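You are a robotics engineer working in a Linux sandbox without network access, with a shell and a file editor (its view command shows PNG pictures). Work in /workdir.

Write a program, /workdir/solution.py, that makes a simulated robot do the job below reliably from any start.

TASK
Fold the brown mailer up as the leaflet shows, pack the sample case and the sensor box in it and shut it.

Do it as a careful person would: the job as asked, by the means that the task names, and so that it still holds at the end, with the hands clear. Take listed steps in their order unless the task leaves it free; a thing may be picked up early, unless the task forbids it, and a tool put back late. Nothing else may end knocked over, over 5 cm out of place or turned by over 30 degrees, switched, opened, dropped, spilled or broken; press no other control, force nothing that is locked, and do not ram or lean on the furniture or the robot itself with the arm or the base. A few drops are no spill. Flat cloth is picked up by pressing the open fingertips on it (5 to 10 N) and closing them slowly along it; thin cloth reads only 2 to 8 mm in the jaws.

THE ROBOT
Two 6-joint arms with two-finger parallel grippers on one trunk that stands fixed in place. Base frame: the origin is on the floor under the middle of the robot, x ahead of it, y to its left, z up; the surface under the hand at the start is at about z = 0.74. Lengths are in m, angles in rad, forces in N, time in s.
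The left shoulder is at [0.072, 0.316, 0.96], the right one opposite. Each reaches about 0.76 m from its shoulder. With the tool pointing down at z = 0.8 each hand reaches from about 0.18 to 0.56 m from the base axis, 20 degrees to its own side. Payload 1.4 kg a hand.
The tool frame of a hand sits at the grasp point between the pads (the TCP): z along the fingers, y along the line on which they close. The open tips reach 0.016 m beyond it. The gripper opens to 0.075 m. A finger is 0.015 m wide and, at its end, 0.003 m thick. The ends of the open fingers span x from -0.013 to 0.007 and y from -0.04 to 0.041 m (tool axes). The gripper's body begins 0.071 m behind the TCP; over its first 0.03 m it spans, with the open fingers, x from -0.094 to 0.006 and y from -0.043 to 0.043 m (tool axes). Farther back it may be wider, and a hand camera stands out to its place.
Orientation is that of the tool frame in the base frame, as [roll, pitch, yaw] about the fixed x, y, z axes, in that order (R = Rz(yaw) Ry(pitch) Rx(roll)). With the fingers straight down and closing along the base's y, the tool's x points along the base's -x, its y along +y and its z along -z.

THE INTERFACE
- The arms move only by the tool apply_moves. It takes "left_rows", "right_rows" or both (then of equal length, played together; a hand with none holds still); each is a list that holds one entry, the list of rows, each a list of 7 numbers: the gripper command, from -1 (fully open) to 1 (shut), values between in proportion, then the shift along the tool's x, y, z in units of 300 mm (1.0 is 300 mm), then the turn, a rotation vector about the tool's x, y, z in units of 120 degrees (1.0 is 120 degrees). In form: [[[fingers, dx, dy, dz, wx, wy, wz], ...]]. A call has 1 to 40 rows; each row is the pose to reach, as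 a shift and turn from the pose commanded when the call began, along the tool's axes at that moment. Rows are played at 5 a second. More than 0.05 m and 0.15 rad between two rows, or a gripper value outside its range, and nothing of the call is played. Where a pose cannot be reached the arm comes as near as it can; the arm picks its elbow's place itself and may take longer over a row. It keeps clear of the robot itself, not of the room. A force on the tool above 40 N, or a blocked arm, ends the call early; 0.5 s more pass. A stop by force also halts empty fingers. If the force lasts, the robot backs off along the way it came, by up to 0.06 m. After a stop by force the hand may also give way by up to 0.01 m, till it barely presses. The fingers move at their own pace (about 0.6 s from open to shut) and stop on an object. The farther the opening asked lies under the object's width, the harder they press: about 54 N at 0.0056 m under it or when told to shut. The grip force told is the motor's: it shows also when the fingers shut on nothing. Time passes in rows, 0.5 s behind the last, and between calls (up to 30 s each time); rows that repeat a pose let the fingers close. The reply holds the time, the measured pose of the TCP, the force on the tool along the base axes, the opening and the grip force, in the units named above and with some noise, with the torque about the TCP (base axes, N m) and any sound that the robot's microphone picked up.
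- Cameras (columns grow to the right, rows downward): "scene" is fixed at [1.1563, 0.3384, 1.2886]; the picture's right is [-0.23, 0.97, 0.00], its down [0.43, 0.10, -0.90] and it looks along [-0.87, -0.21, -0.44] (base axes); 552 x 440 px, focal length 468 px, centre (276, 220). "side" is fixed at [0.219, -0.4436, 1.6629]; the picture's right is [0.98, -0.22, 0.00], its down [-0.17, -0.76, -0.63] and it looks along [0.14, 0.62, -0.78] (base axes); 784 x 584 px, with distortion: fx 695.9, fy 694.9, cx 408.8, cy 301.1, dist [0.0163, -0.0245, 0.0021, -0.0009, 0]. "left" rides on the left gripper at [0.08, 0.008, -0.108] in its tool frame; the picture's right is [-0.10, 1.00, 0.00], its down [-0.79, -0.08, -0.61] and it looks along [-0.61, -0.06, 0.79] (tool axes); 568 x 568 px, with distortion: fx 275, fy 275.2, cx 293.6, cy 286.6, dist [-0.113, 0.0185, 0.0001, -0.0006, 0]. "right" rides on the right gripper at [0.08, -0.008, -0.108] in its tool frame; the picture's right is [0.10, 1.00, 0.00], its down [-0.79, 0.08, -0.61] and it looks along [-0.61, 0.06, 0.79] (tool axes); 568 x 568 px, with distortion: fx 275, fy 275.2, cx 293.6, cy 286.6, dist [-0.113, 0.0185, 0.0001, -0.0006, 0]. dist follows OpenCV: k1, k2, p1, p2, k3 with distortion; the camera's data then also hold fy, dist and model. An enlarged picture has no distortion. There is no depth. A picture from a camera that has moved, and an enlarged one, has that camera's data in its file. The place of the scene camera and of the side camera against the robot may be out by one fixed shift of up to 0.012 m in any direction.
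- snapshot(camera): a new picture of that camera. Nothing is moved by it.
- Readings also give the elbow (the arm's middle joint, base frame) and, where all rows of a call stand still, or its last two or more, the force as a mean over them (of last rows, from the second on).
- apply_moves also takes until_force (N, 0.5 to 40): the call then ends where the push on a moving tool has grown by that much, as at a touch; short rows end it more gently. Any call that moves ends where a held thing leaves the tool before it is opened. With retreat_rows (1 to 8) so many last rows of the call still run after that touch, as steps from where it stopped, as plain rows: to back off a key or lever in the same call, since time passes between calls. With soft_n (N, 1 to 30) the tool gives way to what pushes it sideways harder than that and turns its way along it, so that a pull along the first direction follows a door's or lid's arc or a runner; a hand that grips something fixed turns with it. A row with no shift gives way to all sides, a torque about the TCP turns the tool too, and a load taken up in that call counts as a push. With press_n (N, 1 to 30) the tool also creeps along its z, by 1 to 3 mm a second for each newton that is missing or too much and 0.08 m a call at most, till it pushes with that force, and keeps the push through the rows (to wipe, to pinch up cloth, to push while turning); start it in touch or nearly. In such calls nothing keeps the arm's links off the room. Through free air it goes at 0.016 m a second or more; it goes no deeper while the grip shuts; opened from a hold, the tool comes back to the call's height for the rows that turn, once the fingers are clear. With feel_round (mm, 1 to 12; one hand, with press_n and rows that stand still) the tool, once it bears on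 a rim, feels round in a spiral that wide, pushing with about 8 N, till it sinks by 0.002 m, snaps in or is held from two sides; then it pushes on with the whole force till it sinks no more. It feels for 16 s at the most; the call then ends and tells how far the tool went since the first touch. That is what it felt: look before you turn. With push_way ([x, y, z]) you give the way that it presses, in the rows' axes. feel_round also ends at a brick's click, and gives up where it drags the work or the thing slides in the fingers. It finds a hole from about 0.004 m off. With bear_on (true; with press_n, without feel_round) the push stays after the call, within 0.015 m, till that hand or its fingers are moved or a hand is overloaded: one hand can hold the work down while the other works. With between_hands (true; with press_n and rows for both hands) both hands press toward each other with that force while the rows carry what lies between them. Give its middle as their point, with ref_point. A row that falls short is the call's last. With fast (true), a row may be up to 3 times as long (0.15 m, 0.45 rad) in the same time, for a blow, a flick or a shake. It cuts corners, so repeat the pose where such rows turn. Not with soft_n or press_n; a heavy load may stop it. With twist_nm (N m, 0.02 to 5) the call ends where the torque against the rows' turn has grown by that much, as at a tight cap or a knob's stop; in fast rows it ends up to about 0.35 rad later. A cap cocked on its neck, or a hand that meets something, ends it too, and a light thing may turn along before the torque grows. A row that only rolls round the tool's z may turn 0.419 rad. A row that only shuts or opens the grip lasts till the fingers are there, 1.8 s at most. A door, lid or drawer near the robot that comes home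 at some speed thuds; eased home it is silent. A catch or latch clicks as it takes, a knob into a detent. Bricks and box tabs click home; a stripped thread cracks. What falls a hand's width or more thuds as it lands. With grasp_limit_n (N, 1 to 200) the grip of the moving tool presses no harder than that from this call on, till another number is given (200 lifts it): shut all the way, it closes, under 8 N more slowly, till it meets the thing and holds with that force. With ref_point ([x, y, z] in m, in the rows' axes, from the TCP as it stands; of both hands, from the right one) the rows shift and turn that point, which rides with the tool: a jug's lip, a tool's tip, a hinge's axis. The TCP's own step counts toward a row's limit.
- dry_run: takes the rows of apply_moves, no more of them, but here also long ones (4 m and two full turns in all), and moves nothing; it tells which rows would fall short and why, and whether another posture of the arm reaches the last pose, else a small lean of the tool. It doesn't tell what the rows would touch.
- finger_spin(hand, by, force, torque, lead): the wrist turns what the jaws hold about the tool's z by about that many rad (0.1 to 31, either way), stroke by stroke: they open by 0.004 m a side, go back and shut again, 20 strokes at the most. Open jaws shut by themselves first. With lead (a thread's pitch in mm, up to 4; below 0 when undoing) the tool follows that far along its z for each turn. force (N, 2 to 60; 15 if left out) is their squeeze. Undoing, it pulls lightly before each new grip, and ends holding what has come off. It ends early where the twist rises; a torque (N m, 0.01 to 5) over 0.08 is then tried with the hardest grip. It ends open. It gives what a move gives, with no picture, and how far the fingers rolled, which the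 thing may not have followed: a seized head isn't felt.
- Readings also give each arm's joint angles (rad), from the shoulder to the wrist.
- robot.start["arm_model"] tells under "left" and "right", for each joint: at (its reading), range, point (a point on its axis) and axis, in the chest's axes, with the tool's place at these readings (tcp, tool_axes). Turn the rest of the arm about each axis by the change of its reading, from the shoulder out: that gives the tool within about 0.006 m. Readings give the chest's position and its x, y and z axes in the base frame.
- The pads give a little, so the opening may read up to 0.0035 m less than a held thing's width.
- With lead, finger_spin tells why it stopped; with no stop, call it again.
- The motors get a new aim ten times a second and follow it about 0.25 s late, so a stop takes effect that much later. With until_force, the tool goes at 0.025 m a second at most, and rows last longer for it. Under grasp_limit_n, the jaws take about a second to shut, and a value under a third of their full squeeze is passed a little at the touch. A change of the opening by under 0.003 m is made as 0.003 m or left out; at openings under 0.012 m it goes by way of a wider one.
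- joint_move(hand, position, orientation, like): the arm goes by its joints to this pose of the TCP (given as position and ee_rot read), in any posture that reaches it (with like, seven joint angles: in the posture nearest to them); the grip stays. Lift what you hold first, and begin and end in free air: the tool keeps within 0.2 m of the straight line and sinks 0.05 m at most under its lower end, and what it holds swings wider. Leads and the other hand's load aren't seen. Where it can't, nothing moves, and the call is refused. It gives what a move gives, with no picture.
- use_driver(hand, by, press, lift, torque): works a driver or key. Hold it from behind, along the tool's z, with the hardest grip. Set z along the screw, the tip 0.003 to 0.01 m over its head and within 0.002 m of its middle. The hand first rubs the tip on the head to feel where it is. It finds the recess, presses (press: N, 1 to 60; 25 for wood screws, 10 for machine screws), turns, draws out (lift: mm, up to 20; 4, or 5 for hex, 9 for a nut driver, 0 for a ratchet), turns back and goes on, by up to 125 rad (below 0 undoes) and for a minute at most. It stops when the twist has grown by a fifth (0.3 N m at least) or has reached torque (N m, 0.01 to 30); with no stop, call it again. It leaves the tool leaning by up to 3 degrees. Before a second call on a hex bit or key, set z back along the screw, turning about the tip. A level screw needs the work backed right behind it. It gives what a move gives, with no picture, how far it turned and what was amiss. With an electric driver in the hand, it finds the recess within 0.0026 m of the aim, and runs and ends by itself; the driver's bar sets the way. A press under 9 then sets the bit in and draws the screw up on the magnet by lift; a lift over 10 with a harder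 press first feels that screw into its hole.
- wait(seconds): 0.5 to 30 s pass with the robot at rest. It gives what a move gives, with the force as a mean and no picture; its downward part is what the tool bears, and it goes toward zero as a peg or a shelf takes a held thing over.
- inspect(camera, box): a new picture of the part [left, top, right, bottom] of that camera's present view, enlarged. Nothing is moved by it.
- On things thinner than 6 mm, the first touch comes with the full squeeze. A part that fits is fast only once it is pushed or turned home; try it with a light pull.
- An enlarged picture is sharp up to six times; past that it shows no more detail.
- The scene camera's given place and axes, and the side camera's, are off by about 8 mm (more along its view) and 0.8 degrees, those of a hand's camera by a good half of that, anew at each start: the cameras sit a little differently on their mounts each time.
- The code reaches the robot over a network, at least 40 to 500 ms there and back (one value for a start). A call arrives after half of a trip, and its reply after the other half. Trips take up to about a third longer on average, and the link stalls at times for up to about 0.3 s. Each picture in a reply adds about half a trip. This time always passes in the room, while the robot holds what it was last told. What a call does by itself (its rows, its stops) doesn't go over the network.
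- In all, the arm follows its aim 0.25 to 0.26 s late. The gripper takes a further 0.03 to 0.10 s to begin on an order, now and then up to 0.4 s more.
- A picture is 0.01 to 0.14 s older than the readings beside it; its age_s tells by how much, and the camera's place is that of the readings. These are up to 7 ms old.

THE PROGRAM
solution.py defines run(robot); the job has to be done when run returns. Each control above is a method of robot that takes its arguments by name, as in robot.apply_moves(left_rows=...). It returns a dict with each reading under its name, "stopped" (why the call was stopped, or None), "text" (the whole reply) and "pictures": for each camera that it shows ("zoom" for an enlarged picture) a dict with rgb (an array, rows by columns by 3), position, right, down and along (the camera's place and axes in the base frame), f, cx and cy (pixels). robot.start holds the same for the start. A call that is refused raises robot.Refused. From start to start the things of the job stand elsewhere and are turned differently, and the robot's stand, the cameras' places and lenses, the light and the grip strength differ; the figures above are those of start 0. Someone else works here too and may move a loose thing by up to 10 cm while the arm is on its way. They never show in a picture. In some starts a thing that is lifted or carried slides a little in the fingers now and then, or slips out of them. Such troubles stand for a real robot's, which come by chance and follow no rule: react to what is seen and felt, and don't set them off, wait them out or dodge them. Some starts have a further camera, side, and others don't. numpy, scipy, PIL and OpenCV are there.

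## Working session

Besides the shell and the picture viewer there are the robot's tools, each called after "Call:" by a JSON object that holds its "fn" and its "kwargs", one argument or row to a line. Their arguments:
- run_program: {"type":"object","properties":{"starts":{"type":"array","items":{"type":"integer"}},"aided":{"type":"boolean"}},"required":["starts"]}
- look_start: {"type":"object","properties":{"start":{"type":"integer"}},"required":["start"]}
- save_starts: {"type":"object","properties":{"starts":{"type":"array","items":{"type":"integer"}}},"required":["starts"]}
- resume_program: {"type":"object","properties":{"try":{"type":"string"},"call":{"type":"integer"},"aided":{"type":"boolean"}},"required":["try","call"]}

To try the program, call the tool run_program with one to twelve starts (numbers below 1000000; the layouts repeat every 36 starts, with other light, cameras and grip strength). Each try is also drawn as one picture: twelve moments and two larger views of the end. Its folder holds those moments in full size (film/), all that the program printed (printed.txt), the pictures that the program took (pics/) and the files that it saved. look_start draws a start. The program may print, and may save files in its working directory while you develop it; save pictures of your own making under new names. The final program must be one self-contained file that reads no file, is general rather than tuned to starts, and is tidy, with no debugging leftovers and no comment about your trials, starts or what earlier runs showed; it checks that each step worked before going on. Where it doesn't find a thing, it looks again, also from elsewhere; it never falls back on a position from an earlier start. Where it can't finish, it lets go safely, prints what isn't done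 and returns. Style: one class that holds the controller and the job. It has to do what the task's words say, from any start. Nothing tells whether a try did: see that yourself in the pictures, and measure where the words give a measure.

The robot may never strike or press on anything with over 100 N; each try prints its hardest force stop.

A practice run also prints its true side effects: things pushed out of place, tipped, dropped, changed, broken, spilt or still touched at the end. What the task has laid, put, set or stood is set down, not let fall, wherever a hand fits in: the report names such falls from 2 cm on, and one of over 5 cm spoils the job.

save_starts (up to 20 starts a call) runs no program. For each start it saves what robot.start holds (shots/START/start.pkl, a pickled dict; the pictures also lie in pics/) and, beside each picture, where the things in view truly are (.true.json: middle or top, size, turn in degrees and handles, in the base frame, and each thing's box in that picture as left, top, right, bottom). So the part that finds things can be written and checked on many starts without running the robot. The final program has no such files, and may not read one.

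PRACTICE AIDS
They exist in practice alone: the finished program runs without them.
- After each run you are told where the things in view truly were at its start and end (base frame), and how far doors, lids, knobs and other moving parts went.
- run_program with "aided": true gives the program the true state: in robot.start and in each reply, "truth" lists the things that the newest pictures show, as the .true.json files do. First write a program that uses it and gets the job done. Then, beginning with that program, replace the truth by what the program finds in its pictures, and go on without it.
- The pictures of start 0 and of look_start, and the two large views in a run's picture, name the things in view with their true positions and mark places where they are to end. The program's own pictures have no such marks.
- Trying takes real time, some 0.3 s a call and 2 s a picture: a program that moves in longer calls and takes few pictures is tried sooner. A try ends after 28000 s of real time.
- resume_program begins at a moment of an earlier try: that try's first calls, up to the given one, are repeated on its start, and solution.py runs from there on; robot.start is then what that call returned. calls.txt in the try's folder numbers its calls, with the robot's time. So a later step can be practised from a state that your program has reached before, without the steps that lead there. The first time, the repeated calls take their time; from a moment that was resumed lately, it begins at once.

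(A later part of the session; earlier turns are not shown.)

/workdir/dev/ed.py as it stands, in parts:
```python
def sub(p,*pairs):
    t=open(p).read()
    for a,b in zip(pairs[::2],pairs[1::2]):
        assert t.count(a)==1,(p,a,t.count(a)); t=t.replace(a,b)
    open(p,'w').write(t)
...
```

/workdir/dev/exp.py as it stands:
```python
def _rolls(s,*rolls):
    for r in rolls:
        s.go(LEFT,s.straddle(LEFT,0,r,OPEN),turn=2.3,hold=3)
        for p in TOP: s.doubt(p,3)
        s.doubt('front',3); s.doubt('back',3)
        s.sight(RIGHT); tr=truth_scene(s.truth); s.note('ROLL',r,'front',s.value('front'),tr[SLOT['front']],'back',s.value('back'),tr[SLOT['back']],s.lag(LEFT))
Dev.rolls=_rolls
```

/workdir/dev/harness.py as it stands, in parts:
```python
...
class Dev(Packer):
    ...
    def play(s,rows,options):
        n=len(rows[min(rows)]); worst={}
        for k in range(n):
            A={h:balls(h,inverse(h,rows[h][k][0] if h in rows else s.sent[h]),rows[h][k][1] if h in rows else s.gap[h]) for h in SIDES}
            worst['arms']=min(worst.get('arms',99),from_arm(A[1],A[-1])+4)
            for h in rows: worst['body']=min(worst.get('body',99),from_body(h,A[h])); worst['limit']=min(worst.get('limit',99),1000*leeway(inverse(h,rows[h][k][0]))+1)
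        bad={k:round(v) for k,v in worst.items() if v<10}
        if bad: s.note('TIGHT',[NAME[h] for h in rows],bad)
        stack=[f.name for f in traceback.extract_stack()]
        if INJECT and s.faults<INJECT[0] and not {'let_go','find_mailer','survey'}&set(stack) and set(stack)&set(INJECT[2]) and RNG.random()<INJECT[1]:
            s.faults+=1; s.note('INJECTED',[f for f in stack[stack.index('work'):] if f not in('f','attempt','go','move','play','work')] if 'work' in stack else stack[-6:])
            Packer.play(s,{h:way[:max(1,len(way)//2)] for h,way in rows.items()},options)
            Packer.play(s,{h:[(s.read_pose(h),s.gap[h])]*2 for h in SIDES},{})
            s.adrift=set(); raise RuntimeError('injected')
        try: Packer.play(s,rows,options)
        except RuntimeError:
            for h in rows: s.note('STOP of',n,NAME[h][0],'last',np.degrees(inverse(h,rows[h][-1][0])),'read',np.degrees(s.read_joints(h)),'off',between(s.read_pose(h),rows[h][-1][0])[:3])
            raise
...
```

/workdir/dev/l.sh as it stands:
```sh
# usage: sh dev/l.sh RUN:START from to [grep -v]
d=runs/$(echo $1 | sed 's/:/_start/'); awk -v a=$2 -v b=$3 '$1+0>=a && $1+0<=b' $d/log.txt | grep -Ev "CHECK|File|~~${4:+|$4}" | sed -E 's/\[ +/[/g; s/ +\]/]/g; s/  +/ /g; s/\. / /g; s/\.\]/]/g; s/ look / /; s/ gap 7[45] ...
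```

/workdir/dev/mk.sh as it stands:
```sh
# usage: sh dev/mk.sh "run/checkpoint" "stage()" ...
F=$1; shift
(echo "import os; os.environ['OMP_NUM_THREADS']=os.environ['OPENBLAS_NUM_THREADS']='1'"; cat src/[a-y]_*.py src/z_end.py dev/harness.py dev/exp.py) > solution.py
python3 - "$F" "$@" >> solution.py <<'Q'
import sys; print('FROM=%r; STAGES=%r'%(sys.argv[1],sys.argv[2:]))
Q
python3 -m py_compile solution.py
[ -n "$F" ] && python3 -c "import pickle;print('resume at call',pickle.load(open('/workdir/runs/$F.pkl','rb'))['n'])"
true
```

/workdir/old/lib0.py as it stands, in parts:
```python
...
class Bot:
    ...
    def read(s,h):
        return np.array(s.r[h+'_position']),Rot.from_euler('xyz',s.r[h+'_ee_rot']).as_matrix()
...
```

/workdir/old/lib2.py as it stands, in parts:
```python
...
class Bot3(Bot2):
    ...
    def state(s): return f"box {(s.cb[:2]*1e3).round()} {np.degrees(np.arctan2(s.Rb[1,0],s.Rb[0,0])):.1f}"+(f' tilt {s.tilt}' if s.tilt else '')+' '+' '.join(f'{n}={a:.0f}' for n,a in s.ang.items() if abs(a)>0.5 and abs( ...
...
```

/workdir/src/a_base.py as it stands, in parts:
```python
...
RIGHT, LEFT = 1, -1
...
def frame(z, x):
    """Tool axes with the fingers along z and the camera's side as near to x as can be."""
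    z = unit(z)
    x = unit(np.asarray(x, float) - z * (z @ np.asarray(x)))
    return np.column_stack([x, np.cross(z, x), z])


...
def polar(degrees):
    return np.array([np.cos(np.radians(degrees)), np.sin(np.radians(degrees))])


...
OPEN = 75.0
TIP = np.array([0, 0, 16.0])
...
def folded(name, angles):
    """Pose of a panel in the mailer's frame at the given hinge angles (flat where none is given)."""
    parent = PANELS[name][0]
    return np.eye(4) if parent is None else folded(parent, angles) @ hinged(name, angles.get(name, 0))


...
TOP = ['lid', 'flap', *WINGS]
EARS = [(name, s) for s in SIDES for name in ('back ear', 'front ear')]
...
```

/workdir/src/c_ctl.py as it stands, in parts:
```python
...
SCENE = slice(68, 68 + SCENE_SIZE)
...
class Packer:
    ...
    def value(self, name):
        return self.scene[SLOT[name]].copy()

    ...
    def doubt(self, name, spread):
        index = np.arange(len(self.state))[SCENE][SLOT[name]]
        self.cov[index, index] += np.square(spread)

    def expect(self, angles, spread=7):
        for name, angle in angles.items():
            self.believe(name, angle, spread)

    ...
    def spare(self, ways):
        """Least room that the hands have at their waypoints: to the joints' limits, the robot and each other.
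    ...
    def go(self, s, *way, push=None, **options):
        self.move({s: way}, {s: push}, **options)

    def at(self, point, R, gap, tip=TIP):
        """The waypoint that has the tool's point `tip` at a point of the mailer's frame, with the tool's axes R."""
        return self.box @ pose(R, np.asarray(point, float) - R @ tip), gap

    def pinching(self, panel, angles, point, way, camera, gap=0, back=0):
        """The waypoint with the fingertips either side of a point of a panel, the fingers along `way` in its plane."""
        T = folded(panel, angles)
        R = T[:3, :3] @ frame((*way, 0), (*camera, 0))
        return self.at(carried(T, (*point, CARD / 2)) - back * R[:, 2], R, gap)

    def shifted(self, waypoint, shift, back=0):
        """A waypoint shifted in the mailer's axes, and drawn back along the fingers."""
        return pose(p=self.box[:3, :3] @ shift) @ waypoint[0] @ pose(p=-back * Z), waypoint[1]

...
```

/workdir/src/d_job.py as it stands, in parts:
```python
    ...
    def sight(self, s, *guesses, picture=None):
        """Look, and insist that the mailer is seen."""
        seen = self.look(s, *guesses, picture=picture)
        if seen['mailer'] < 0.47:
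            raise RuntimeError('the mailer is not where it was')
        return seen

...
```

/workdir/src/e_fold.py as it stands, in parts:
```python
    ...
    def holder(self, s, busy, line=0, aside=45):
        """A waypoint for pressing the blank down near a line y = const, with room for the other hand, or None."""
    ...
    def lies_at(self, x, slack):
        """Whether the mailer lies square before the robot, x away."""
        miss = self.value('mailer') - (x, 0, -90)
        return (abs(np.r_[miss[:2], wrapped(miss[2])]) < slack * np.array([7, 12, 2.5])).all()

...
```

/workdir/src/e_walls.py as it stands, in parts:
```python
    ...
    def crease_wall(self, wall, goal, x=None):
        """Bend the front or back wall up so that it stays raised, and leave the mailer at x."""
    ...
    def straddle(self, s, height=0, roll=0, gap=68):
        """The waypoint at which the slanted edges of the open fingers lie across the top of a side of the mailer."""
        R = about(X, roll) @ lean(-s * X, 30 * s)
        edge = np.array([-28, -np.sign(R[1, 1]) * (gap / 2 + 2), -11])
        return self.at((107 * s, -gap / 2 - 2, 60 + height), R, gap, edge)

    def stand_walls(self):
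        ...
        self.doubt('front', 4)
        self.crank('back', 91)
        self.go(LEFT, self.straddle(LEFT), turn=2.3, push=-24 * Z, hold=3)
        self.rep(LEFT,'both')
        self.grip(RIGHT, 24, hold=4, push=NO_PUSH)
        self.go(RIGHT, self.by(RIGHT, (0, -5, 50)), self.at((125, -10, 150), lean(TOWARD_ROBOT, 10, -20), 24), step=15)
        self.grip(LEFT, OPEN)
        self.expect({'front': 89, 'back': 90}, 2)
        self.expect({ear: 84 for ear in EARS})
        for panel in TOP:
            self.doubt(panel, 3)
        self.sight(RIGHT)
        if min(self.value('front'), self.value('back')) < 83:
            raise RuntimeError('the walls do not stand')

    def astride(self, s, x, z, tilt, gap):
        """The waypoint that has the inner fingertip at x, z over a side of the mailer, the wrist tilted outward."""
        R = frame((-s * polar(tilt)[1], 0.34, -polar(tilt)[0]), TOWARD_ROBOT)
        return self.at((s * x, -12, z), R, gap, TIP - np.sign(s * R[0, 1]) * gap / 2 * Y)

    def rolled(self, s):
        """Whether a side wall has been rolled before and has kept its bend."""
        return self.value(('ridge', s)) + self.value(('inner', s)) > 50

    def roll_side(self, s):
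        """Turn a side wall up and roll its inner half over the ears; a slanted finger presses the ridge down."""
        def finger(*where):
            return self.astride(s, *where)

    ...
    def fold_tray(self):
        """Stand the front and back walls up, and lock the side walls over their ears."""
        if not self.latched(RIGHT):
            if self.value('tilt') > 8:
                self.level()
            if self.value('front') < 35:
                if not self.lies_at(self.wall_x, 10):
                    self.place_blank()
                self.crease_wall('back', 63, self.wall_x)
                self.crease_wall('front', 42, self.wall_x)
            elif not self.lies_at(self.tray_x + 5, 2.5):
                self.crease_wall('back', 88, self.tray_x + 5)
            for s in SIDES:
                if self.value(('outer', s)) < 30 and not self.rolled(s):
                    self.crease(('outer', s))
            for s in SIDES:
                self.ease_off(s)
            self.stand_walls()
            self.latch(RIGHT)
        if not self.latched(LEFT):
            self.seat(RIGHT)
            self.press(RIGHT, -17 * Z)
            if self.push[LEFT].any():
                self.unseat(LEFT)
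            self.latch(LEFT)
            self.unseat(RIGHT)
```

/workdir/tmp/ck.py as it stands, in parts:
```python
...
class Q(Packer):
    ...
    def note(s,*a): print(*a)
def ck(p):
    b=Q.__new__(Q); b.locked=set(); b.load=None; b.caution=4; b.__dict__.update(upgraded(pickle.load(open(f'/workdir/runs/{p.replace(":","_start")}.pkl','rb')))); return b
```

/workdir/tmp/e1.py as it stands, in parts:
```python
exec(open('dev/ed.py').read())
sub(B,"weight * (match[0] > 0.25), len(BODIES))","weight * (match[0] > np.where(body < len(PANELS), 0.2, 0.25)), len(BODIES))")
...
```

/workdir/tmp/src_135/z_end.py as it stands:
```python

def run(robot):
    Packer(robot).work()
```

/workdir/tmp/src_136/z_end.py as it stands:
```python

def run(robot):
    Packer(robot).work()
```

Call:
{"fn": "resume_program", "kwargs": {
  "try": "137_start1068",
  "call": 247,
  "aided": true
}}

```text
start 1068: the program ran to its end; ended at 575 s after 4 calls; force stops 0; side effects: mailer left front ear is still touched; picture: runs/138_start1068/film.png
truly, at the start (base frame, m): brown mailer middle [0.375, -0.133, 0.741], turned 33.0 degrees; sample case middle [0.352, 0.318, 0.749], turned -15.0 degrees; brown mailer inside top [0.373, -0.129, 0.743], turned 33.0 degrees; sensor box middle [0.329, -0.409, 0.75], turned 6.0 degrees; brown mailer lid middle [0.268, 0.032, 0.741], turned to 0.0 degrees (shut 90.0, open 0.0); brown mailer tuck flap middle [0.217, 0.111, 0.741], turned to -0.0 degrees (shut 90.0, open 0.0); brown mailer right lid wing middle [0.369, 0.099, 0.741], turned to 0.0 degrees (shut 90.0, open 0.0); brown mailer back wall middle [0.321, -0.049, 0.741], turned to -0.0 degrees (shut 90.0, open 0.0); brown mailer left lid wing middle [0.165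, -0.033, 0.741], turned to 0.0 degrees (shut 90.0, open 0.0); brown mailer left outer wall middle [0.256, -0.209, 0.741], turned to 0.0 degrees (shut 90.0, open 0.0); brown mailer right back ear middle [0.435, 0.023, 0.741], turned to 0.0 degrees (shut 90.0, open 0.0); brown mailer left wall top middle [0.226, -0.229, 0.741], turned to 0.0 degrees (shut 90.0, open 0.0); brown mailer left back ear middle [0.208, -0.124, 0.741], turned to 0.0 degrees (shut 90.0, open 0.0); brown mailer left inner wall middle [0.197, -0.248, 0.741], turned to 0.0 degrees (shut 90.0, open 0.0); brown mailer left front ear middle [0.315, -0.288, 0.741], turned to -0.0 degrees (shut 90.0, open 0.0); brown mailer front wall middle [0.429, -0.216, 0.741], turned to 0.0 degrees (shut 90.0, open 0.0)
truly, at the end (base frame, m): brown mailer middle [0.361, -0.01, 0.747], turned -91.0 degrees; sample case middle [0.38, 0.359, 0.749], turned 2.0 degrees; brown mailer inside top [0.365, -0.01, 0.748], turned -91.0 degrees; sensor box middle [0.329, -0.409, 0.75], turned 6.0 degrees; brown mailer left front ear middle [0.326, 0.101, 0.773], turned to 82.9 degrees (shut 90.0, open 0.0); brown mailer left outer wall middle [0.364, 0.127, 0.758], turned to 33.1 degrees (shut 90.0, open 0.0); brown mailer right inner wall middle [0.358, -0.179, 0.835], turned to 11.0 degrees (shut 90.0, open 0.0); brown mailer left back ear middle [0.434, 0.108, 0.782], turned to 66.4 degrees (shut 90.0, open 0.0); brown mailer left wall top middle [0.364, 0.158, 0.776], turned to 3.2 degrees (shut 90.0, open 0.0); brown mailer right wall top middle [0.358, -0.163, 0.803], turned to 5.6 degrees (shut 90.0, open 0.0); brown mailer left inner wall middle [0.365, 0.182, 0.802], turned to 13.5 degrees (shut 90.0, open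 0.0); brown mailer front wall middle [0.294, -0.007, 0.779], turned to 88.3 degrees (shut 90.0, open 0.0); brown mailer right front ear middle [0.322, -0.115, 0.784], turned to 85.2 degrees (shut 90.0, open 0.0); brown mailer right outer wall middle [0.359, -0.14, 0.776], turned to 45.5 degrees (shut 90.0, open 0.0); brown mailer back wall middle [0.452, -0.01, 0.769], turned to 42.5 degrees (shut 90.0, open 0.0); brown mailer right back ear middle [0.43, -0.125, 0.794], turned to 67.8 degrees (shut 90.0, open 0.0)
truly, parts that move: brown mailer lid turns from 90 (shut) to 0 (open) degrees: 0 at the start, -0.5 to 1.4 on the way, 0.3 at the end; brown mailer tuck flap turns from 90 (shut) to 0 (open) degrees: -0 at the start, -0 to -0 on the way, -0 at the end; brown mailer right lid wing turns from 90 (shut) to 0 (open) degrees: 0 at the start, 0 to 0 on the way, 0 at the end; brown mailer back wall turns from 90 (shut) to 0 (open) degrees: -0 at the start, -0.5 to 92 on the way, 42.5 at the end; brown mailer left lid wing turns from 90 (shut) to 0 (open) degrees: 0 at the start, 0 to 0.7 on the way, 0.7 at the end; brown mailer left outer wall turns from 90 (shut) to 0 (open) degrees: 0 at the start, 0 to 106.8 on the way, 33.1 at the end; brown mailer right back ear turns from 90 (shut) to 0 (open) degrees: 0 at the start, 0 to 132.3 on the way, 67.8 at the end; brown mailer left wall top turns from 90 (shut) to 0 (open) degrees: 0 at the start, 0 to 17.7 on the way, 3.2 at the end
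tr=truth_scene(s.truth); s.note('ROLL',r,'front',s.value('front'),tr[SLOT['front']],'back',s.value('back'),tr[SLOT['back']],s.lag(LEFT))
    ~~~~~~~^^^^^^^
  File "solution.py", line 1160, in sight
    raise RuntimeError('the mailer is not where it was')
RuntimeError: the mailer is not where it was
```

```bash
cd /workdir && W=220 sh dev/l.sh 138:1068 0 999
```

```text
247 == rolls(4,8,12,6,0,-5,-10,-14)
249 r 0.77 d[0.4 0.3 0] box[363 -9.1 -92] e[2 0.9 -1] front=88(0.9) back=85(1.0) lbe=91!84(-) lo=46!34(0.6) lr=8!3(-)
249 ROLL 4 front 88.48 88.7 back 85.49 83.7 [-0.9 -3.4 4.6]
251 r 0.47 d[6.8 -4.7 0.4] box[365.7 -2.1 -91] e[4.7 7.9 0] back=80!42(0.0) lid=-4(-) rbe=87!68(0.1) ro=41!46(0.5) lbe=91!66(0.2) lo=43!33(0.5) lr=8!3(-)
251 Traceback (most recent call last):
 b.note('==',st); eval('b.'+st); b.save(''.join(c for c in st if c.isalnum() or c in '-_'))
 s.sight(RIGHT); tr=truth_scene(s.truth); s.note('ROLL',r,'front',s.value('front'),tr[SLOT['front']],'back',s.value('back'),tr[SLOT['back']],s.lag(LEFT))
 raise RuntimeError('the mailer is not where it was')
RuntimeError: the mailer is not where it was
```

```bash
cd /workdir && sh dev/mk.sh "137_start1068/stand_walls247" "rolls(-2,-3.5,-5)" "latch(RIGHT)"
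```

```text
resume at call 247
```

Call:
{"fn": "resume_program", "kwargs": {
  "try": "137_start1068",
  "call": 247,
  "aided": true
}}

```text
start 1068: the program ran to its end; ended at 599 s after 19 calls; force stops 1, the hardest at 40 N; side effects: mailer right inner is still touched; mailer left back ear is still touched; mailer left inner is still touched; picture: runs/139_start1068/film.png
truly, at the start (base frame, m): brown mailer middle [0.375, -0.133, 0.741], turned 33.0 degrees; sample case middle [0.352, 0.318, 0.749], turned -15.0 degrees; brown mailer inside top [0.373, -0.129, 0.743], turned 33.0 degrees; sensor box middle [0.329, -0.409, 0.75], turned 6.0 degrees; brown mailer lid middle [0.268, 0.032, 0.741], turned to 0.0 degrees (shut 90.0, open 0.0); brown mailer tuck flap middle [0.217, 0.111, 0.741], turned to -0.0 degrees (shut 90.0, open 0.0); brown mailer right lid wing middle [0.369, 0.099, 0.741], turned to 0.0 degrees (shut 90.0, open 0.0); brown mailer back wall middle [0.321, -0.049, 0.741], turned to -0.0 degrees (shut 90.0, open 0.0); brown mailer left lid wing middle [0.165, -0.033, 0.741], turned to 0.0 degrees (shut 90.0, open 0.0); brown mailer left outer wall middle [0.256, -0.209, 0.741], turned to 0.0 degrees (shut 90.0, open 0.0); brown mailer right back ear middle [0.435, 0.023, 0.741], turned to 0.0 degrees (shut 90.0, open 0.0); brown mailer left wall top middle [0.226, -0.229, 0.741], turned to 0.0 degrees (shut 90.0, open 0.0); brown mailer left back ear middle [0.208, -0.124, 0.741], turned to 0.0 degrees (shut 90.0, open 0.0); brown mailer left inner wall middle [0.197, -0.248, 0.741], turned to 0.0 degrees (shut 90.0, open 0.0); brown mailer left front ear middle [0.315, -0.288, 0.741], turned to -0.0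 degrees (shut 90.0, open 0.0); brown mailer front wall middle [0.429, -0.216, 0.741], turned to 0.0 degrees (shut 90.0, open 0.0)
truly, at the end (base frame, m): brown mailer middle [0.362, -0.009, 0.741], turned -92.0 degrees; sample case middle [0.38, 0.359, 0.749], turned 2.0 degrees; brown mailer inside top [0.366, -0.009, 0.743], turned -92.0 degrees; sensor box middle [0.329, -0.409, 0.75], turned 6.0 degrees; brown mailer right wall top middle [0.357, -0.113, 0.808], turned to 55.2 degrees (shut 90.0, open 0.0); brown mailer right inner wall middle [0.359, -0.079, 0.815], turned to 25.2 degrees (shut 90.0, open 0.0); brown mailer right outer wall middle [0.357, -0.117, 0.774], turned to 90.8 degrees (shut 90.0, open 0.0); brown mailer left back ear middle [0.402, 0.092, 0.772], turned to 94.6 degrees (shut 90.0, open 0.0); brown mailer right front ear middle [0.297, -0.098, 0.782], turned to 115.8 degrees (shut 90.0, open 0.0); brown mailer left front ear middle [0.306, 0.11, 0.783], turned to 67.5 degrees (shut 90.0, open 0.0); brown mailer left outer wall middle [0.367, 0.126, 0.76], turned to 35.2 degrees (shut 90.0, open 0.0); brown mailer right back ear middle [0.394, -0.109, 0.772], turned to 102.9 degrees (shut 90.0, open 0.0); brown mailer left wall top middle [0.368, 0.155, 0.781], turned to 3.1 degrees (shut 90.0, open 0.0); brown mailer right lid wing middle [0.423, -0.133, 0.873], turned to -2.1 degrees (shut 90.0, open 0.0); brown mailer left lid wing middle [0.432, 0.11, 0.873], turned to -1.5 degrees (shut 90.0, open 0.0); brown mailer left inner wall middle [0.369, 0.177, 0.808], turned to 13.5 degrees (shut 90.0, open 0.0)
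truly, parts that move: brown mailer lid turns from 90 (shut) to 0 (open) degrees: 0 at the start, -2 to 0.2 on the way, -2 at the end; brown mailer tuck flap turns from 90 (shut) to 0 (open) degrees: -0 at the start, -0 to -0 on the way, -0 at the end; brown mailer right lid wing turns from 90 (shut) to 0 (open) degrees: 0 at the start, -4.9 to 0 on the way, -2.1 at the end; brown mailer back wall turns from 90 (shut) to 0 (open) degrees: -0 at the start, -0 to 92 on the way, 92 at the end; brown mailer left lid wing turns from 90 (shut) to 0 (open) degrees: 0 at the start, -1.7 to 0.7 on the way, -1.5 at the end; brown mailer left outer wall turns from 90 (shut) to 0 (open) degrees: 0 at the start, 0 to 35.2 on the way, 35.2 at the end; brown mailer right back ear turns from 90 (shut) to 0 (open) degrees: 0 at the start, 0 to 109.2 on the way, 102.9 at the end; brown mailer left wall top turns from 90 (shut) to 0 (open) degrees: 0 at the start, 0 to 3.2 on the way, 3.1 at the end
^^^
  File "solution.py", line 886, in play
    raise RuntimeError('a hand met something: ' + stopped)
RuntimeError: a hand met something: stopped in row 7 (right hand): the force on the tool passed its limit at 40 N (the readings are from after the stop); the commanded pose is now the measured one
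```

```bash
cd /workdir && W=200 sh dev/l.sh 139:1068 0 999
```

```text
247 == rolls(-2,-3.5,-5)
249 r 0.83 d[-0.1 0.2 0.1] box[363.1 -9.6 -92] e[2.1 0.4 -0] front=82(0.9) lfe=87!75(-) lo=47!34(-) lr=8!3(-)
249 ROLL -2 front 82.18 82.3 back 91.8 92.0 [-3.3 -11.6 2.6]
251 r 0.84 d[0.1 0.2 0.1] box[362.9 -9.5 -92] e[1.9 0.5 0] front=75(0.9) lfe=87!71(0.4) lo=47!34(-) lr=8!3(-)
251 ROLL -3.5 front 74.75 74.7 back 91.05 92.0 [-3.5 -10.6 4.8]
253 r 0.77 d[0 0.1 0.1] box[362.8 -9.4 -92] e[1.8 0.6 0] front=53(0.5) rfe=67(0.9) lfe=87!68(-) lo=48!35(0.9) lr=8!3(-)
253 ROLL -5 front 52.58 53.4 back 91.07 92.0 [-3.2 -10.1 6.5]
253 == latch(RIGHT)
253 == latch 1
255 r 0.80 d[1 -0.4 -0] box[364 -8.5 -92.3] e[3 1.5 -0.3] lfe=87!68(-) lo=46!34(-) lr=8!3(-) senso[326.3 -406.5 5.4](0.9)e[-2.7 2.5 -0.6]
258 upright r err [10.5 -3.4 -6.6] gap 50.8 rfe:95 rbe:90 ro:90 rr:16 ri:20 rw:-5 lfe:68 lo:35 lr:3
260 level r err [2.5 0 4.3] gap 51.0 rfe:110 rbe:98 ro:91 rr:51 ri:21 lfe:68 lo:35 lr:3
261 TIGHT ['right'] {'body': 8}
263 ridge r err [-0.7 -0.4 13.1] gap 52.9 rfe:112 rbe:97 ro:91 rr:54 ri:22 lfe:68 lo:35 lr:3
265 past r err [-5.9 2.9 23.7] gap 35.4 rfe:114 rbe:109 ro:91 rr:56 ri:23 lfe:68 lo:35 lr:3
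266 > stopped in row 7 (right hand): the force on the tool passed its limit at 40 N (the readings are from after the stop); the commanded pose is now the measured one
266 STOP of 7 r last [36 25.9 124.1 16.8 100.9 35.2] read [34.9 16.1 121.3 23.8 98.4 33.2] off [34.9 -12.7 52.5]
266 STOPPED False False [-4.5 3.3 49.3] [-0.9 -2.4 15.3]
266 ^^^^^^^^^^
 self.roll_side(s)
 self.go(s, finger(84, 26, 0, 39), step=4, push=-4 * Z)
 self.move({s: way}, {s: push}, **options)
 self.play(rows, options)
 try: Packer.play(s,rows,options)
 raise RuntimeError('a hand met something: ' + stopped)
RuntimeError: a hand met something: stopped in row 7 (right hand): the force on the tool passed its limit at 40 N (the readings are from after the stop); the commanded pose is now the measured one
```

```bash
cd /workdir && cat dev/ed.py && cat tmp/ck.py && python3 - <<'Q'
exec(open('dev/ed.py').read())
sub(W,'''        self.expect({ear: 84 for ear in EARS})
        for panel in TOP:
            self.doubt(panel, 3)
        self.sight(RIGHT)
        if min(self.value('front'), self.value('back')) < 83:
            raise RuntimeError('the walls do not stand')
''','''        self.expect({ear: 84 for ear in EARS})
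        self.balance_walls()

    def balance_walls(self):
        """Check the walls that the left hand keeps up, and roll it toward one that leans out."""
        roll = 0
        for tried in range(3):
            for panel in TOP:
                self.doubt(panel, 3)
            self.sight(RIGHT)
            front, back = self.value('front'), self.value('back')
            self.note('WALLS',front,back,roll)
            if not 70 < min(front, back) < 85 or abs(back - front) < 3 or tried == 2:
                break
            roll += np.clip((back - front) / 3.5, -3, 3)
            self.go(LEFT, self.straddle(LEFT, 0, roll, OPEN), turn=2.3, hold=3)
            self.expect({'front': (front + back) / 2, 'back': (front + back) / 2}, 4)
        if min(front, back) < 80:
            raise RuntimeError('the walls do not stand')
''')
Q
sh dev/mk.sh "137_start1068/stand_walls247" "let_go()" "find_mailer()" "fold_tray()"
```

```text
def sub(p,*pairs):
    t=open(p).read()
    for a,b in zip(pairs[::2],pairs[1::2]):
        assert t.count(a)==1,(p,a,t.count(a)); t=t.replace(a,b)
    open(p,'w').write(t)
def cut(p,a,b,new):
    t=open(p).read(); i=t.index(a); j=t.index(b,i) if b else len(t); open(p,'w').write(t[:i]+new+t[j:])
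A,B,C,D,E,W,F,G=('/workdir/src/'+n+'.py' for n in('a_base','b_see','c_ctl','d_job','e_fold','e_walls','f_pack','g_shut'))
import sys
exec(''.join(open(f'/workdir/src/{n}.py').read() for n in('a_base','b_see','c_ctl','d_job','e_fold','e_walls','f_pack','g_shut'))); exec(open('/workdir/dev/vis.py').read())
class Q(Packer):
    tell=True
    def note(s,*a): print(*a)
def ck(p):
    b=Q.__new__(Q); b.locked=set(); b.load=None; b.caution=4; b.__dict__.update(upgraded(pickle.load(open(f'/workdir/runs/{p.replace(":","_start")}.pkl','rb')))); return b
resume at call 247
```

Call:
{"fn": "resume_program", "kwargs": {
  "try": "137_start1068",
  "call": 247,
  "aided": true
}}

```text
start 1068: the program ran to its end; ended at 624 s after 24 calls; force stops 0; side effects: none; picture: runs/140_start1068/film.png
truly, at the start (base frame, m): brown mailer middle [0.375, -0.133, 0.741], turned 33.0 degrees; sample case middle [0.352, 0.318, 0.749], turned -15.0 degrees; brown mailer inside top [0.373, -0.129, 0.743], turned 33.0 degrees; sensor box middle [0.329, -0.409, 0.75], turned 6.0 degrees; brown mailer lid middle [0.268, 0.032, 0.741], turned to 0.0 degrees (shut 90.0, open 0.0); brown mailer tuck flap middle [0.217, 0.111, 0.741], turned to -0.0 degrees (shut 90.0, open 0.0); brown mailer right lid wing middle [0.369, 0.099, 0.741], turned to 0.0 degrees (shut 90.0, open 0.0); brown mailer back wall middle [0.321, -0.049, 0.741], turned to -0.0 degrees (shut 90.0, open 0.0); brown mailer left lid wing middle [0.165, -0.033, 0.741], turned to 0.0 degrees (shut 90.0, open 0.0); brown mailer left outer wall middle [0.256, -0.209, 0.741], turned to 0.0 degrees (shut 90.0, open 0.0); brown mailer right back ear middle [0.435, 0.023, 0.741], turned to 0.0 degrees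 (shut 90.0, open 0.0); brown mailer left wall top middle [0.226, -0.229, 0.741], turned to 0.0 degrees (shut 90.0, open 0.0); brown mailer left back ear middle [0.208, -0.124, 0.741], turned to 0.0 degrees (shut 90.0, open 0.0); brown mailer left inner wall middle [0.197, -0.248, 0.741], turned to 0.0 degrees (shut 90.0, open 0.0); brown mailer left front ear middle [0.315, -0.288, 0.741], turned to -0.0 degrees (shut 90.0, open 0.0); brown mailer front wall middle [0.429, -0.216, 0.741], turned to 0.0 degrees (shut 90.0, open 0.0)
truly, at the end (base frame, m): brown mailer middle [0.359, -0.011, 0.742], turned -91.0 degrees; sample case middle [0.38, 0.359, 0.749], turned 2.0 degrees; brown mailer inside top [0.363, -0.011, 0.743], turned -91.0 degrees; sensor box middle [0.329, -0.409, 0.75], turned 6.0 degrees; brown mailer right inner wall middle [0.355, -0.184, 0.821], turned to 11.0 degrees (shut 90.0, open 0.0); brown mailer left inner wall middle [0.364, 0.171, 0.813], turned to 13.6 degrees (shut 90.0, open 0.0); brown mailer right wall top middle [0.355, -0.167, 0.791], turned to 5.6 degrees (shut 90.0, open 0.0); brown mailer left wall top middle [0.363, 0.151, 0.784], turned to 3.2 degrees (shut 90.0, open 0.0); brown mailer right lid wing middle [0.518, -0.136, 0.832], turned to 0.0 degrees (shut 90.0, open 0.0); brown mailer right back ear middle [0.426, -0.129, 0.783], turned to 67.7 degrees (shut 90.0, open 0.0); brown mailer right outer wall middle [0.356, -0.142, 0.765], turned to 45.5 degrees (shut 90.0, open 0.0); brown mailer right front ear middle [0.294, -0.125, 0.783], turned to 68.0 degrees (shut 90.0, open 0.0); brown mailer left outer wall middle [0.363, 0.123, 0.762], turned to 38.7 degrees (shut 90.0, open 0.0); brown mailer left back ear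 middle [0.432, 0.104, 0.783], turned to 66.4 degrees (shut 90.0, open 0.0); brown mailer left lid wing middle [0.524, 0.106, 0.832], turned to 0.7 degrees (shut 90.0, open 0.0); brown mailer left front ear middle [0.299, 0.107, 0.783], turned to 67.6 degrees (shut 90.0, open 0.0)
truly, parts that move: brown mailer lid turns from 90 (shut) to 0 (open) degrees: 0 at the start, -0.6 to 0.2 on the way, -0.6 at the end; brown mailer tuck flap turns from 90 (shut) to 0 (open) degrees: -0 at the start, -0 to -0 on the way, 0 at the end; brown mailer right lid wing turns from 90 (shut) to 0 (open) degrees: 0 at the start, 0 to 0 on the way, 0 at the end; brown mailer back wall turns from 90 (shut) to 0 (open) degrees: -0 at the start, -0 to 89.9 on the way, 43.7 at the end; brown mailer left lid wing turns from 90 (shut) to 0 (open) degrees: 0 at the start, 0 to 0.7 on the way, 0.7 at the end; brown mailer left outer wall turns from 90 (shut) to 0 (open) degrees: 0 at the start, 0 to 38.7 on the way, 38.7 at the end; brown mailer right back ear turns from 90 (shut) to 0 (open) degrees: 0 at the start, 0 to 67.7 on the way, 67.7 at the end; brown mailer left wall top turns from 90 (shut) to 0 (open) degrees: 0 at the start, 0 to 3.2 on the way, 3.2 at the end
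                         ~~~~~~~~~~~~~~~~~~~~^^^^^^^^^^
  File "solution.py", line 1853, in stand_walls
    self.raise_front()
    ~~~~~~~~~~~~~~~~^^
  File "solution.py", line 1814, in raise_front
    raise RuntimeError('the front wall is out of reach')
RuntimeError: the front wall is out of reach
```

```bash
cd /workdir && W=200 sh dev/l.sh 140:1068 0 999; ls runs/140_start1068/*.pkl
```

```text
247 == let_go()
253 == find_mailer()
271 l 0.79 d[1.3 0 0.4] box[359.2 -10.4 -91.7] e[0.2 0.6 -0.7] front=49(1.0) back=43(0.6) rfe=69(0.6) rbe=64!68(0.8) ro=52!46(0.5) rr=0!6(-) ri=7!11(1.0) rw=3(0.9) lfe=69(-) lbe=65(0.8) lo=42(0.9) lr=
271 r 0.65 d[-0.6 0.3 0.3] box[359.1 -10.9 -91.7] e[0.1 0.1 -0.7] front=54(0.5) ro=50!46(0.4) rr=1!6(-) ri=7!11(0.9) rw=3!0(0.9) lfe=65(-) lbe=62!66(0.8) lo=45!39(0.6) li=6!14(1.0)
271 l 0.71 d[-0.2 -0.8 0.1] box[359.6 -10.9 -91.8] e[0.6 0.1 -0.8] rbe=64!68(0.9) ro=49!46(0.2) rr=0!6(-) ri=7!11(1.0) lo=43!39(0.6) li=6!14(0.9)
271 == fold_tray()
271 == fold_tray
271 == stand_walls
271 e 2446, in run
 b.note('==',st); eval('b.'+st); b.save(''.join(c for c in st if c.isalnum() or c in '-_'))
 s.note('==',name,*a); r=getattr(Packer,name)(s,*a,**k); s.save(f'{name}{s.n}'); return r
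 self.stand_walls()
 s.note('==',name,*a); r=getattr(Packer,name)(s,*a,**k); s.save(f'{name}{s.n}'); return r
 self.raise_front()
 raise RuntimeError('the front wall is out of reach')
RuntimeError: the front wall is out of reach

runs/140_start1068/find_mailer.pkl
runs/140_start1068/let_go.pkl
```

```bash
cd /workdir && cat > tmp/re1.py <<'E'
exec(open('tmp/ck.py').read())
import time
def parts(self):
    def arc(angle, radius, tilt, z):
        (cos, sin), (ahead, out) = polar(angle), polar(tilt)
        R = frame((-0.27, out, -ahead), X)
        return self.at((72, -66.5 - radius * cos, radius * sin + z), R, OPEN, TIP - np.sign(R[1, 1]) * OPEN / 2 * Y)
    def pinch(angle, gap=0):
        waypoint = self.pinching('front', {'front': angle}, (72, -99.5), (-0.27, 1), (1, 0), gap)
        return self.shifted(waypoint, folded('front', {'front': angle})[:3, 2] * max(gap / 2 - 1.5, 0))
    return arc,pinch
for f in ['140:1068/find_mailer']:
    b=ck(f); print(b.value('mailer'),b.standoff,b.tray_x,b.wall_x,b.depth,b.value('front'))
    arc,pinch=parts(b)
    for x in (359,365,370,375,380,390):
        b.state[SCENE][0]=x
        ws={'e0':arc(35, 80, 10, 50),'e1':arc(35, 78, 25, 15),'e2':arc(30, 70, 25, 2),'e3':arc(28,55,25,2),'e4':arc(25,45,25,2),'a65':arc(65,42,25,2),'p93':pinch(93),'flat':arc(0,70,25,6)}
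        t=time.time(); h=b.holder(LEFT,[ws['e2'],ws['a65'],ws['p93']],aside=0)
        print(x,{k:round(b.spare({RIGHT:[w]})) for k,w in ws.items()},h is not None,round(time.time()-t,1))
E
python3 tmp/re1.py
```

```text
[359.58 -10.92 -91.8 ] 0.0 365.0 390.0 648.0 54.49740088377349
359 {'e0': 29, 'e1': -3, 'e2': -4, 'e3': 8, 'e4': 16, 'a65': 40, 'p93': 85, 'flat': -2} False 5.5
365 {'e0': 35, 'e1': 2, 'e2': 2, 'e3': 14, 'e4': 22, 'a65': 46, 'p93': 91, 'flat': -8} False 5.9
choose 7.1496095095639305
370 {'e0': 39, 'e1': 6, 'e2': 7, 'e3': 19, 'e4': 27, 'a65': 51, 'p93': 96, 'flat': -3} True 5.8
choose 12.298162531723591
375 {'e0': 44, 'e1': 11, 'e2': 12, 'e3': 25, 'e4': 32, 'a65': 56, 'p93': 101, 'flat': 2} True 6.1
380 {'e0': 48, 'e1': 16, 'e2': 17, 'e3': 30, 'e4': 38, 'a65': 62, 'p93': 106, 'flat': 7} True 5.9
390 {'e0': 58, 'e1': 26, 'e2': 28, 'e3': 40, 'e4': 48, 'a65': 72, 'p93': 116, 'flat': 18} True 5.9
```

```bash
cd /workdir && python3 - <<'Q'
exec(open('dev/ed.py').read())
sub(W,'''            elif not self.lies_at(self.tray_x + 5, 2.5):
                self.crease_wall('back', 88, self.tray_x + 5)
''','''            elif not self.lies_at(self.wall_x, 2):
                self.crease_wall('back', 88, self.wall_x)
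''')
Q
sh dev/mk.sh "140_start1068/find_mailer" "fold_tray()"
```

```text
resume at call 271
```

Call:
{"fn": "resume_program", "kwargs": {
  "try": "140_start1068",
  "call": 271,
  "aided": true
}}

```text
start 1068: the program ran to its end; ended at 859 s after 120 calls; force stops 0; side effects: none; picture: runs/141_start1068/film.png
truly, at the start (base frame, m): brown mailer middle [0.375, -0.133, 0.741], turned 33.0 degrees; sample case middle [0.352, 0.318, 0.749], turned -15.0 degrees; brown mailer inside top [0.373, -0.129, 0.743], turned 33.0 degrees; sensor box middle [0.329, -0.409, 0.75], turned 6.0 degrees; brown mailer lid middle [0.268, 0.032, 0.741], turned to 0.0 degrees (shut 90.0, open 0.0); brown mailer tuck flap middle [0.217, 0.111, 0.741], turned to -0.0 degrees (shut 90.0, open 0.0); brown mailer right lid wing middle [0.369, 0.099, 0.741], turned to 0.0 degrees (shut 90.0, open 0.0); brown mailer back wall middle [0.321, -0.049, 0.741], turned to -0.0 degrees (shut 90.0, open 0.0); brown mailer left lid wing middle [0.165, -0.033, 0.741], turned to 0.0 degrees (shut 90.0, open 0.0); brown mailer left outer wall middle [0.256, -0.209, 0.741], turned to 0.0 degrees (shut 90.0, open 0.0); brown mailer right back ear middle [0.435, 0.023, 0.741], turned to 0.0 degrees (shut 90.0, open 0.0); brown mailer left wall top middle [0.226, -0.229, 0.741], turned to 0.0 degrees (shut 90.0, open 0.0); brown mailer left back ear middle [0.208, -0.124, 0.741], turned to 0.0 degrees (shut 90.0, open 0.0); brown mailer left inner wall middle [0.197, -0.248, 0.741], turned to 0.0 degrees (shut 90.0, open 0.0); brown mailer left front ear middle [0.315, -0.288, 0.741], turned to -0.0 degrees (shut 90.0, open 0.0); brown mailer front wall middle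 [0.429, -0.216, 0.741], turned to 0.0 degrees (shut 90.0, open 0.0)
truly, at the end (base frame, m): brown mailer middle [0.365, -0.014, 0.741], turned -91.0 degrees; sample case middle [0.38, 0.359, 0.749], turned 2.0 degrees; brown mailer inside top [0.369, -0.014, 0.743], turned -91.0 degrees; sensor box middle [0.329, -0.409, 0.75], turned 6.0 degrees; brown mailer right lid wing middle [0.431, -0.136, 0.873], turned to -0.7 degrees (shut 90.0, open 0.0); brown mailer left lid wing middle [0.434, 0.106, 0.873], turned to 0.7 degrees (shut 90.0, open 0.0); brown mailer left wall top middle [0.367, 0.091, 0.806], turned to 93.2 degrees (shut 90.0, open 0.0); brown mailer right wall top middle [0.363, -0.119, 0.806], turned to 93.3 degrees (shut 90.0, open 0.0); brown mailer left outer wall middle [0.367, 0.095, 0.774], turned to 89.6 degrees (shut 90.0, open 0.0); brown mailer left front ear middle [0.33, 0.092, 0.773], turned to 89.6 degrees (shut 90.0, open 0.0); brown mailer right outer wall middle [0.363, -0.122, 0.774], turned to 89.6 degrees (shut 90.0, open 0.0); brown mailer left inner wall middle [0.367, 0.087, 0.774], turned to 86.1 degrees (shut 90.0, open 0.0); brown mailer right front ear middle [0.327, -0.119, 0.773], turned to 89.6 degrees (shut 90.0, open 0.0); brown mailer right inner wall middle [0.364, -0.115, 0.774], turned to 86.0 degrees (shut 90.0, open 0.0); brown mailer left back ear middle [0.404, 0.091, 0.773], turned to 89.6 degrees (shut 90.0, open 0.0); brown mailer right back ear middle [0.4, -0.12, 0.773], turned to 89.6 degrees (shut 90.0, open 0.0)
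truly, parts that move: brown mailer lid turns from 90 (shut) to 0 (open) degrees: 0 at the start, -0.8 to 0.2 on the way, 0.2 at the end; brown mailer tuck flap turns from 90 (shut) to 0 (open) degrees: -0 at the start, -0 to -0 on the way, 0 at the end; brown mailer right lid wing turns from 90 (shut) to 0 (open) degrees: 0 at the start, -0.7 to 0 on the way, -0.7 at the end; brown mailer back wall turns from 90 (shut) to 0 (open) degrees: -0 at the start, -0 to 90.5 on the way, 89.3 at the end; brown mailer left lid wing turns from 90 (shut) to 0 (open) degrees: 0 at the start, 0 to 0.7 on the way, 0.7 at the end; brown mailer left outer wall turns from 90 (shut) to 0 (open) degrees: 0 at the start, 0 to 90.4 on the way, 89.6 at the end; brown mailer right back ear turns from 90 (shut) to 0 (open) degrees: 0 at the start, 0 to 98 on the way, 89.6 at the end; brown mailer left wall top turns from 90 (shut) to 0 (open) degrees: 0 at the start, 0 to 98.3 on the way, 93.2 at the end
```

```bash
cd /workdir && W=150 sh dev/l.sh 141:1068 0 325; grep -E "heard|MISHAP|==" runs/141_start1068/log.txt | cut -c1-100
```

```text
271 == fold_tray()
271 == fold_tray
274 r 0.50 d[0.7 2.3 0.2] box[357.5 -10.2 -91.8] e[-1.5 0.8 -0.8] ri=10(1.0) lbe=36(0.7) li=6!14(-)
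276 pinch r err [-2 -1.8 -1] gap 1.9 rbe:75 ro:46 rr:6 rw:-0 lbe:66 li:14
277 top r err [1.4 -9.2 -2.7] gap 1.9 box[367 -12 -82] back:85 rbe:98 ro:46 rr:6 rw:-0 li:14
283 r 0.66 d[-0.4 -2.4 0.2] box[389 -0.3 -89.3] e[-0 2.7 -0.3] ro=42(0.7) rr=6(0.9) ri=6!11(0.3) lbe=38!66(0.8) lo=44!39(0.6) li=6!14(0.8)
283 == stand_walls
289 r 0.57 d[-1.8 -0.2 0.3] box[389.4 -1.9 -89.3] e[0.4 1.1 -0.3] back=39(0.2) ro=45(0.5) ri=6!11(0.7) lbe=38!66(-) lo=44!39(-) li=6!14(-)
293 swept r err [-8 12.5 10.8] box[389 -3 -89] front:62 rbe:68 ri:11 lbe:66 lo:39 li:14
295 swept r err [-5.7 6.4 4.1] front:78 rfe:75 rbe:68 ri:11 lfe:72 lbe:66 lo:39 li:14
297 pinch r err [-0 9.5 7.7] gap 2.7 box[399 -6 -84] front:63 ri:11 lbe:66 lo:40 li:14
299 up r err [-4.4 12.6 9.9] gap 2.7 front:89 rfe:86 ri:11 lfe:85 lbe:66 lo:39 li:14
304 hauled r err [-1.5 16.4 11.8] gap 2.7 box[382 -13 -89] front:92 rfe:88 ri:11 lfe:88 lbe:66 lo:39 li:14
307 hauled r err [-0.7 -0.9 11] gap 2.7 box[367 -15 -89] front:91 rfe:88 ri:11 lfe:88 lbe:66 lo:40
309 l 0.58 d[-14.6 -1.5 0.1] box[366.7 -14.5 -89.8] e[-0.3 0.5 -0.8] front=91(0.8) rfe=84!88(-) ri=6!11(-) lfe=84!88(-) lbe=40!66(0.4) lo=43!40(0.8) l
309 TIGHT ['left'] {'limit': 9}
311 over l err [-1.7 -1.8 -4.1] gap 68.0 rfe:88 ri:11 lfe:88 lbe:66 lo:33 li:14
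316 press l err [6.6 -2.4 5.2] gap 67.5 rfe:88 ri:11 lfe:96 lbe:66 lo:34 li:14
320 r 0.60 d[1.9 0.3 0.1] box[365.8 -13.1 -89.5] e[-1.2 1.9 -0.5] rfe=88(0.8) rbe=64!67(0.2) ri=6!11(1.0) lfe=85!95(-) lbe=42!66(0.7) lo=43!34(0.9) li
322 pinch r err [1.2 1.3 -1.2] gap 1.9 rbe:75 ri:11 rw:-1 lfe:96 lbe:66 lo:34 li:14
323 top r err [3.4 -0.5 -1.4] gap 1.9 box[365 -16 -91] rbe:90 ri:11 rw:-1 lfe:95 lbe:85 lo:35
324 both l err [4.1 -4.4 -0.6] gap 67.8 rbe:90 ri:11 rw:-1 lbe:87 lo:35
271 == fold_tray()
271 == fold_tray
283 == stand_walls
328 == latch 1
344    > heard: click, click
362 == latch -1
378    > heard: click, click
```

```bash
cd /workdir && python3 - <<'Q'
exec(open('dev/ed.py').read())
H='/workdir/dev/harness.py'
sub(H,"""        if INJECT and s.faults<INJECT[0] and not {'let_go','find_mailer','survey'}&set(stack) and set(stack)&set(INJECT[2]) and RNG.random()<INJECT[1]:
            s.faults+=1; s.note(""","""        due=False
        for stage in set(stack)&set(INJECT or ()):
            INJECT[stage]-=1; due=INJECT[stage]==0
        if due:
            s.note(""")
Q
for r in 137_start1068 135_start157 134_start145; do grep -E "^[0-9]+ (== (survey|clear_away|crease_blank|fold_tray|pack|crease_flap|tuck)|CHECKPOINT work)" runs/$r/log.txt | cut -d' ' -f1,3 | tr '\n' ';'; echo; done
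cat > dev/exp.py <<'E'
INJECT={'crease_blank':int(RNG.integers(1,75)),'fold_tray':int(RNG.integers(1,150)),'pack':int(RNG.integers(1,24)),'shut':int(RNG.integers(1,70))}
E
sh dev/mk.sh "" "work()"
```

```text
0 survey;34 clear_away;45 crease_blank;145 fold_tray;302 pack;349 crease_flap;380 tuck;409 work;
0 survey;34 clear_away;70 crease_blank;149 fold_tray;307 pack;357 crease_flap;388 tuck;416 work;
0 survey;39 clear_away;50 crease_blank;153 fold_tray;324 pack;373 crease_flap;409 tuck;440 work;
```

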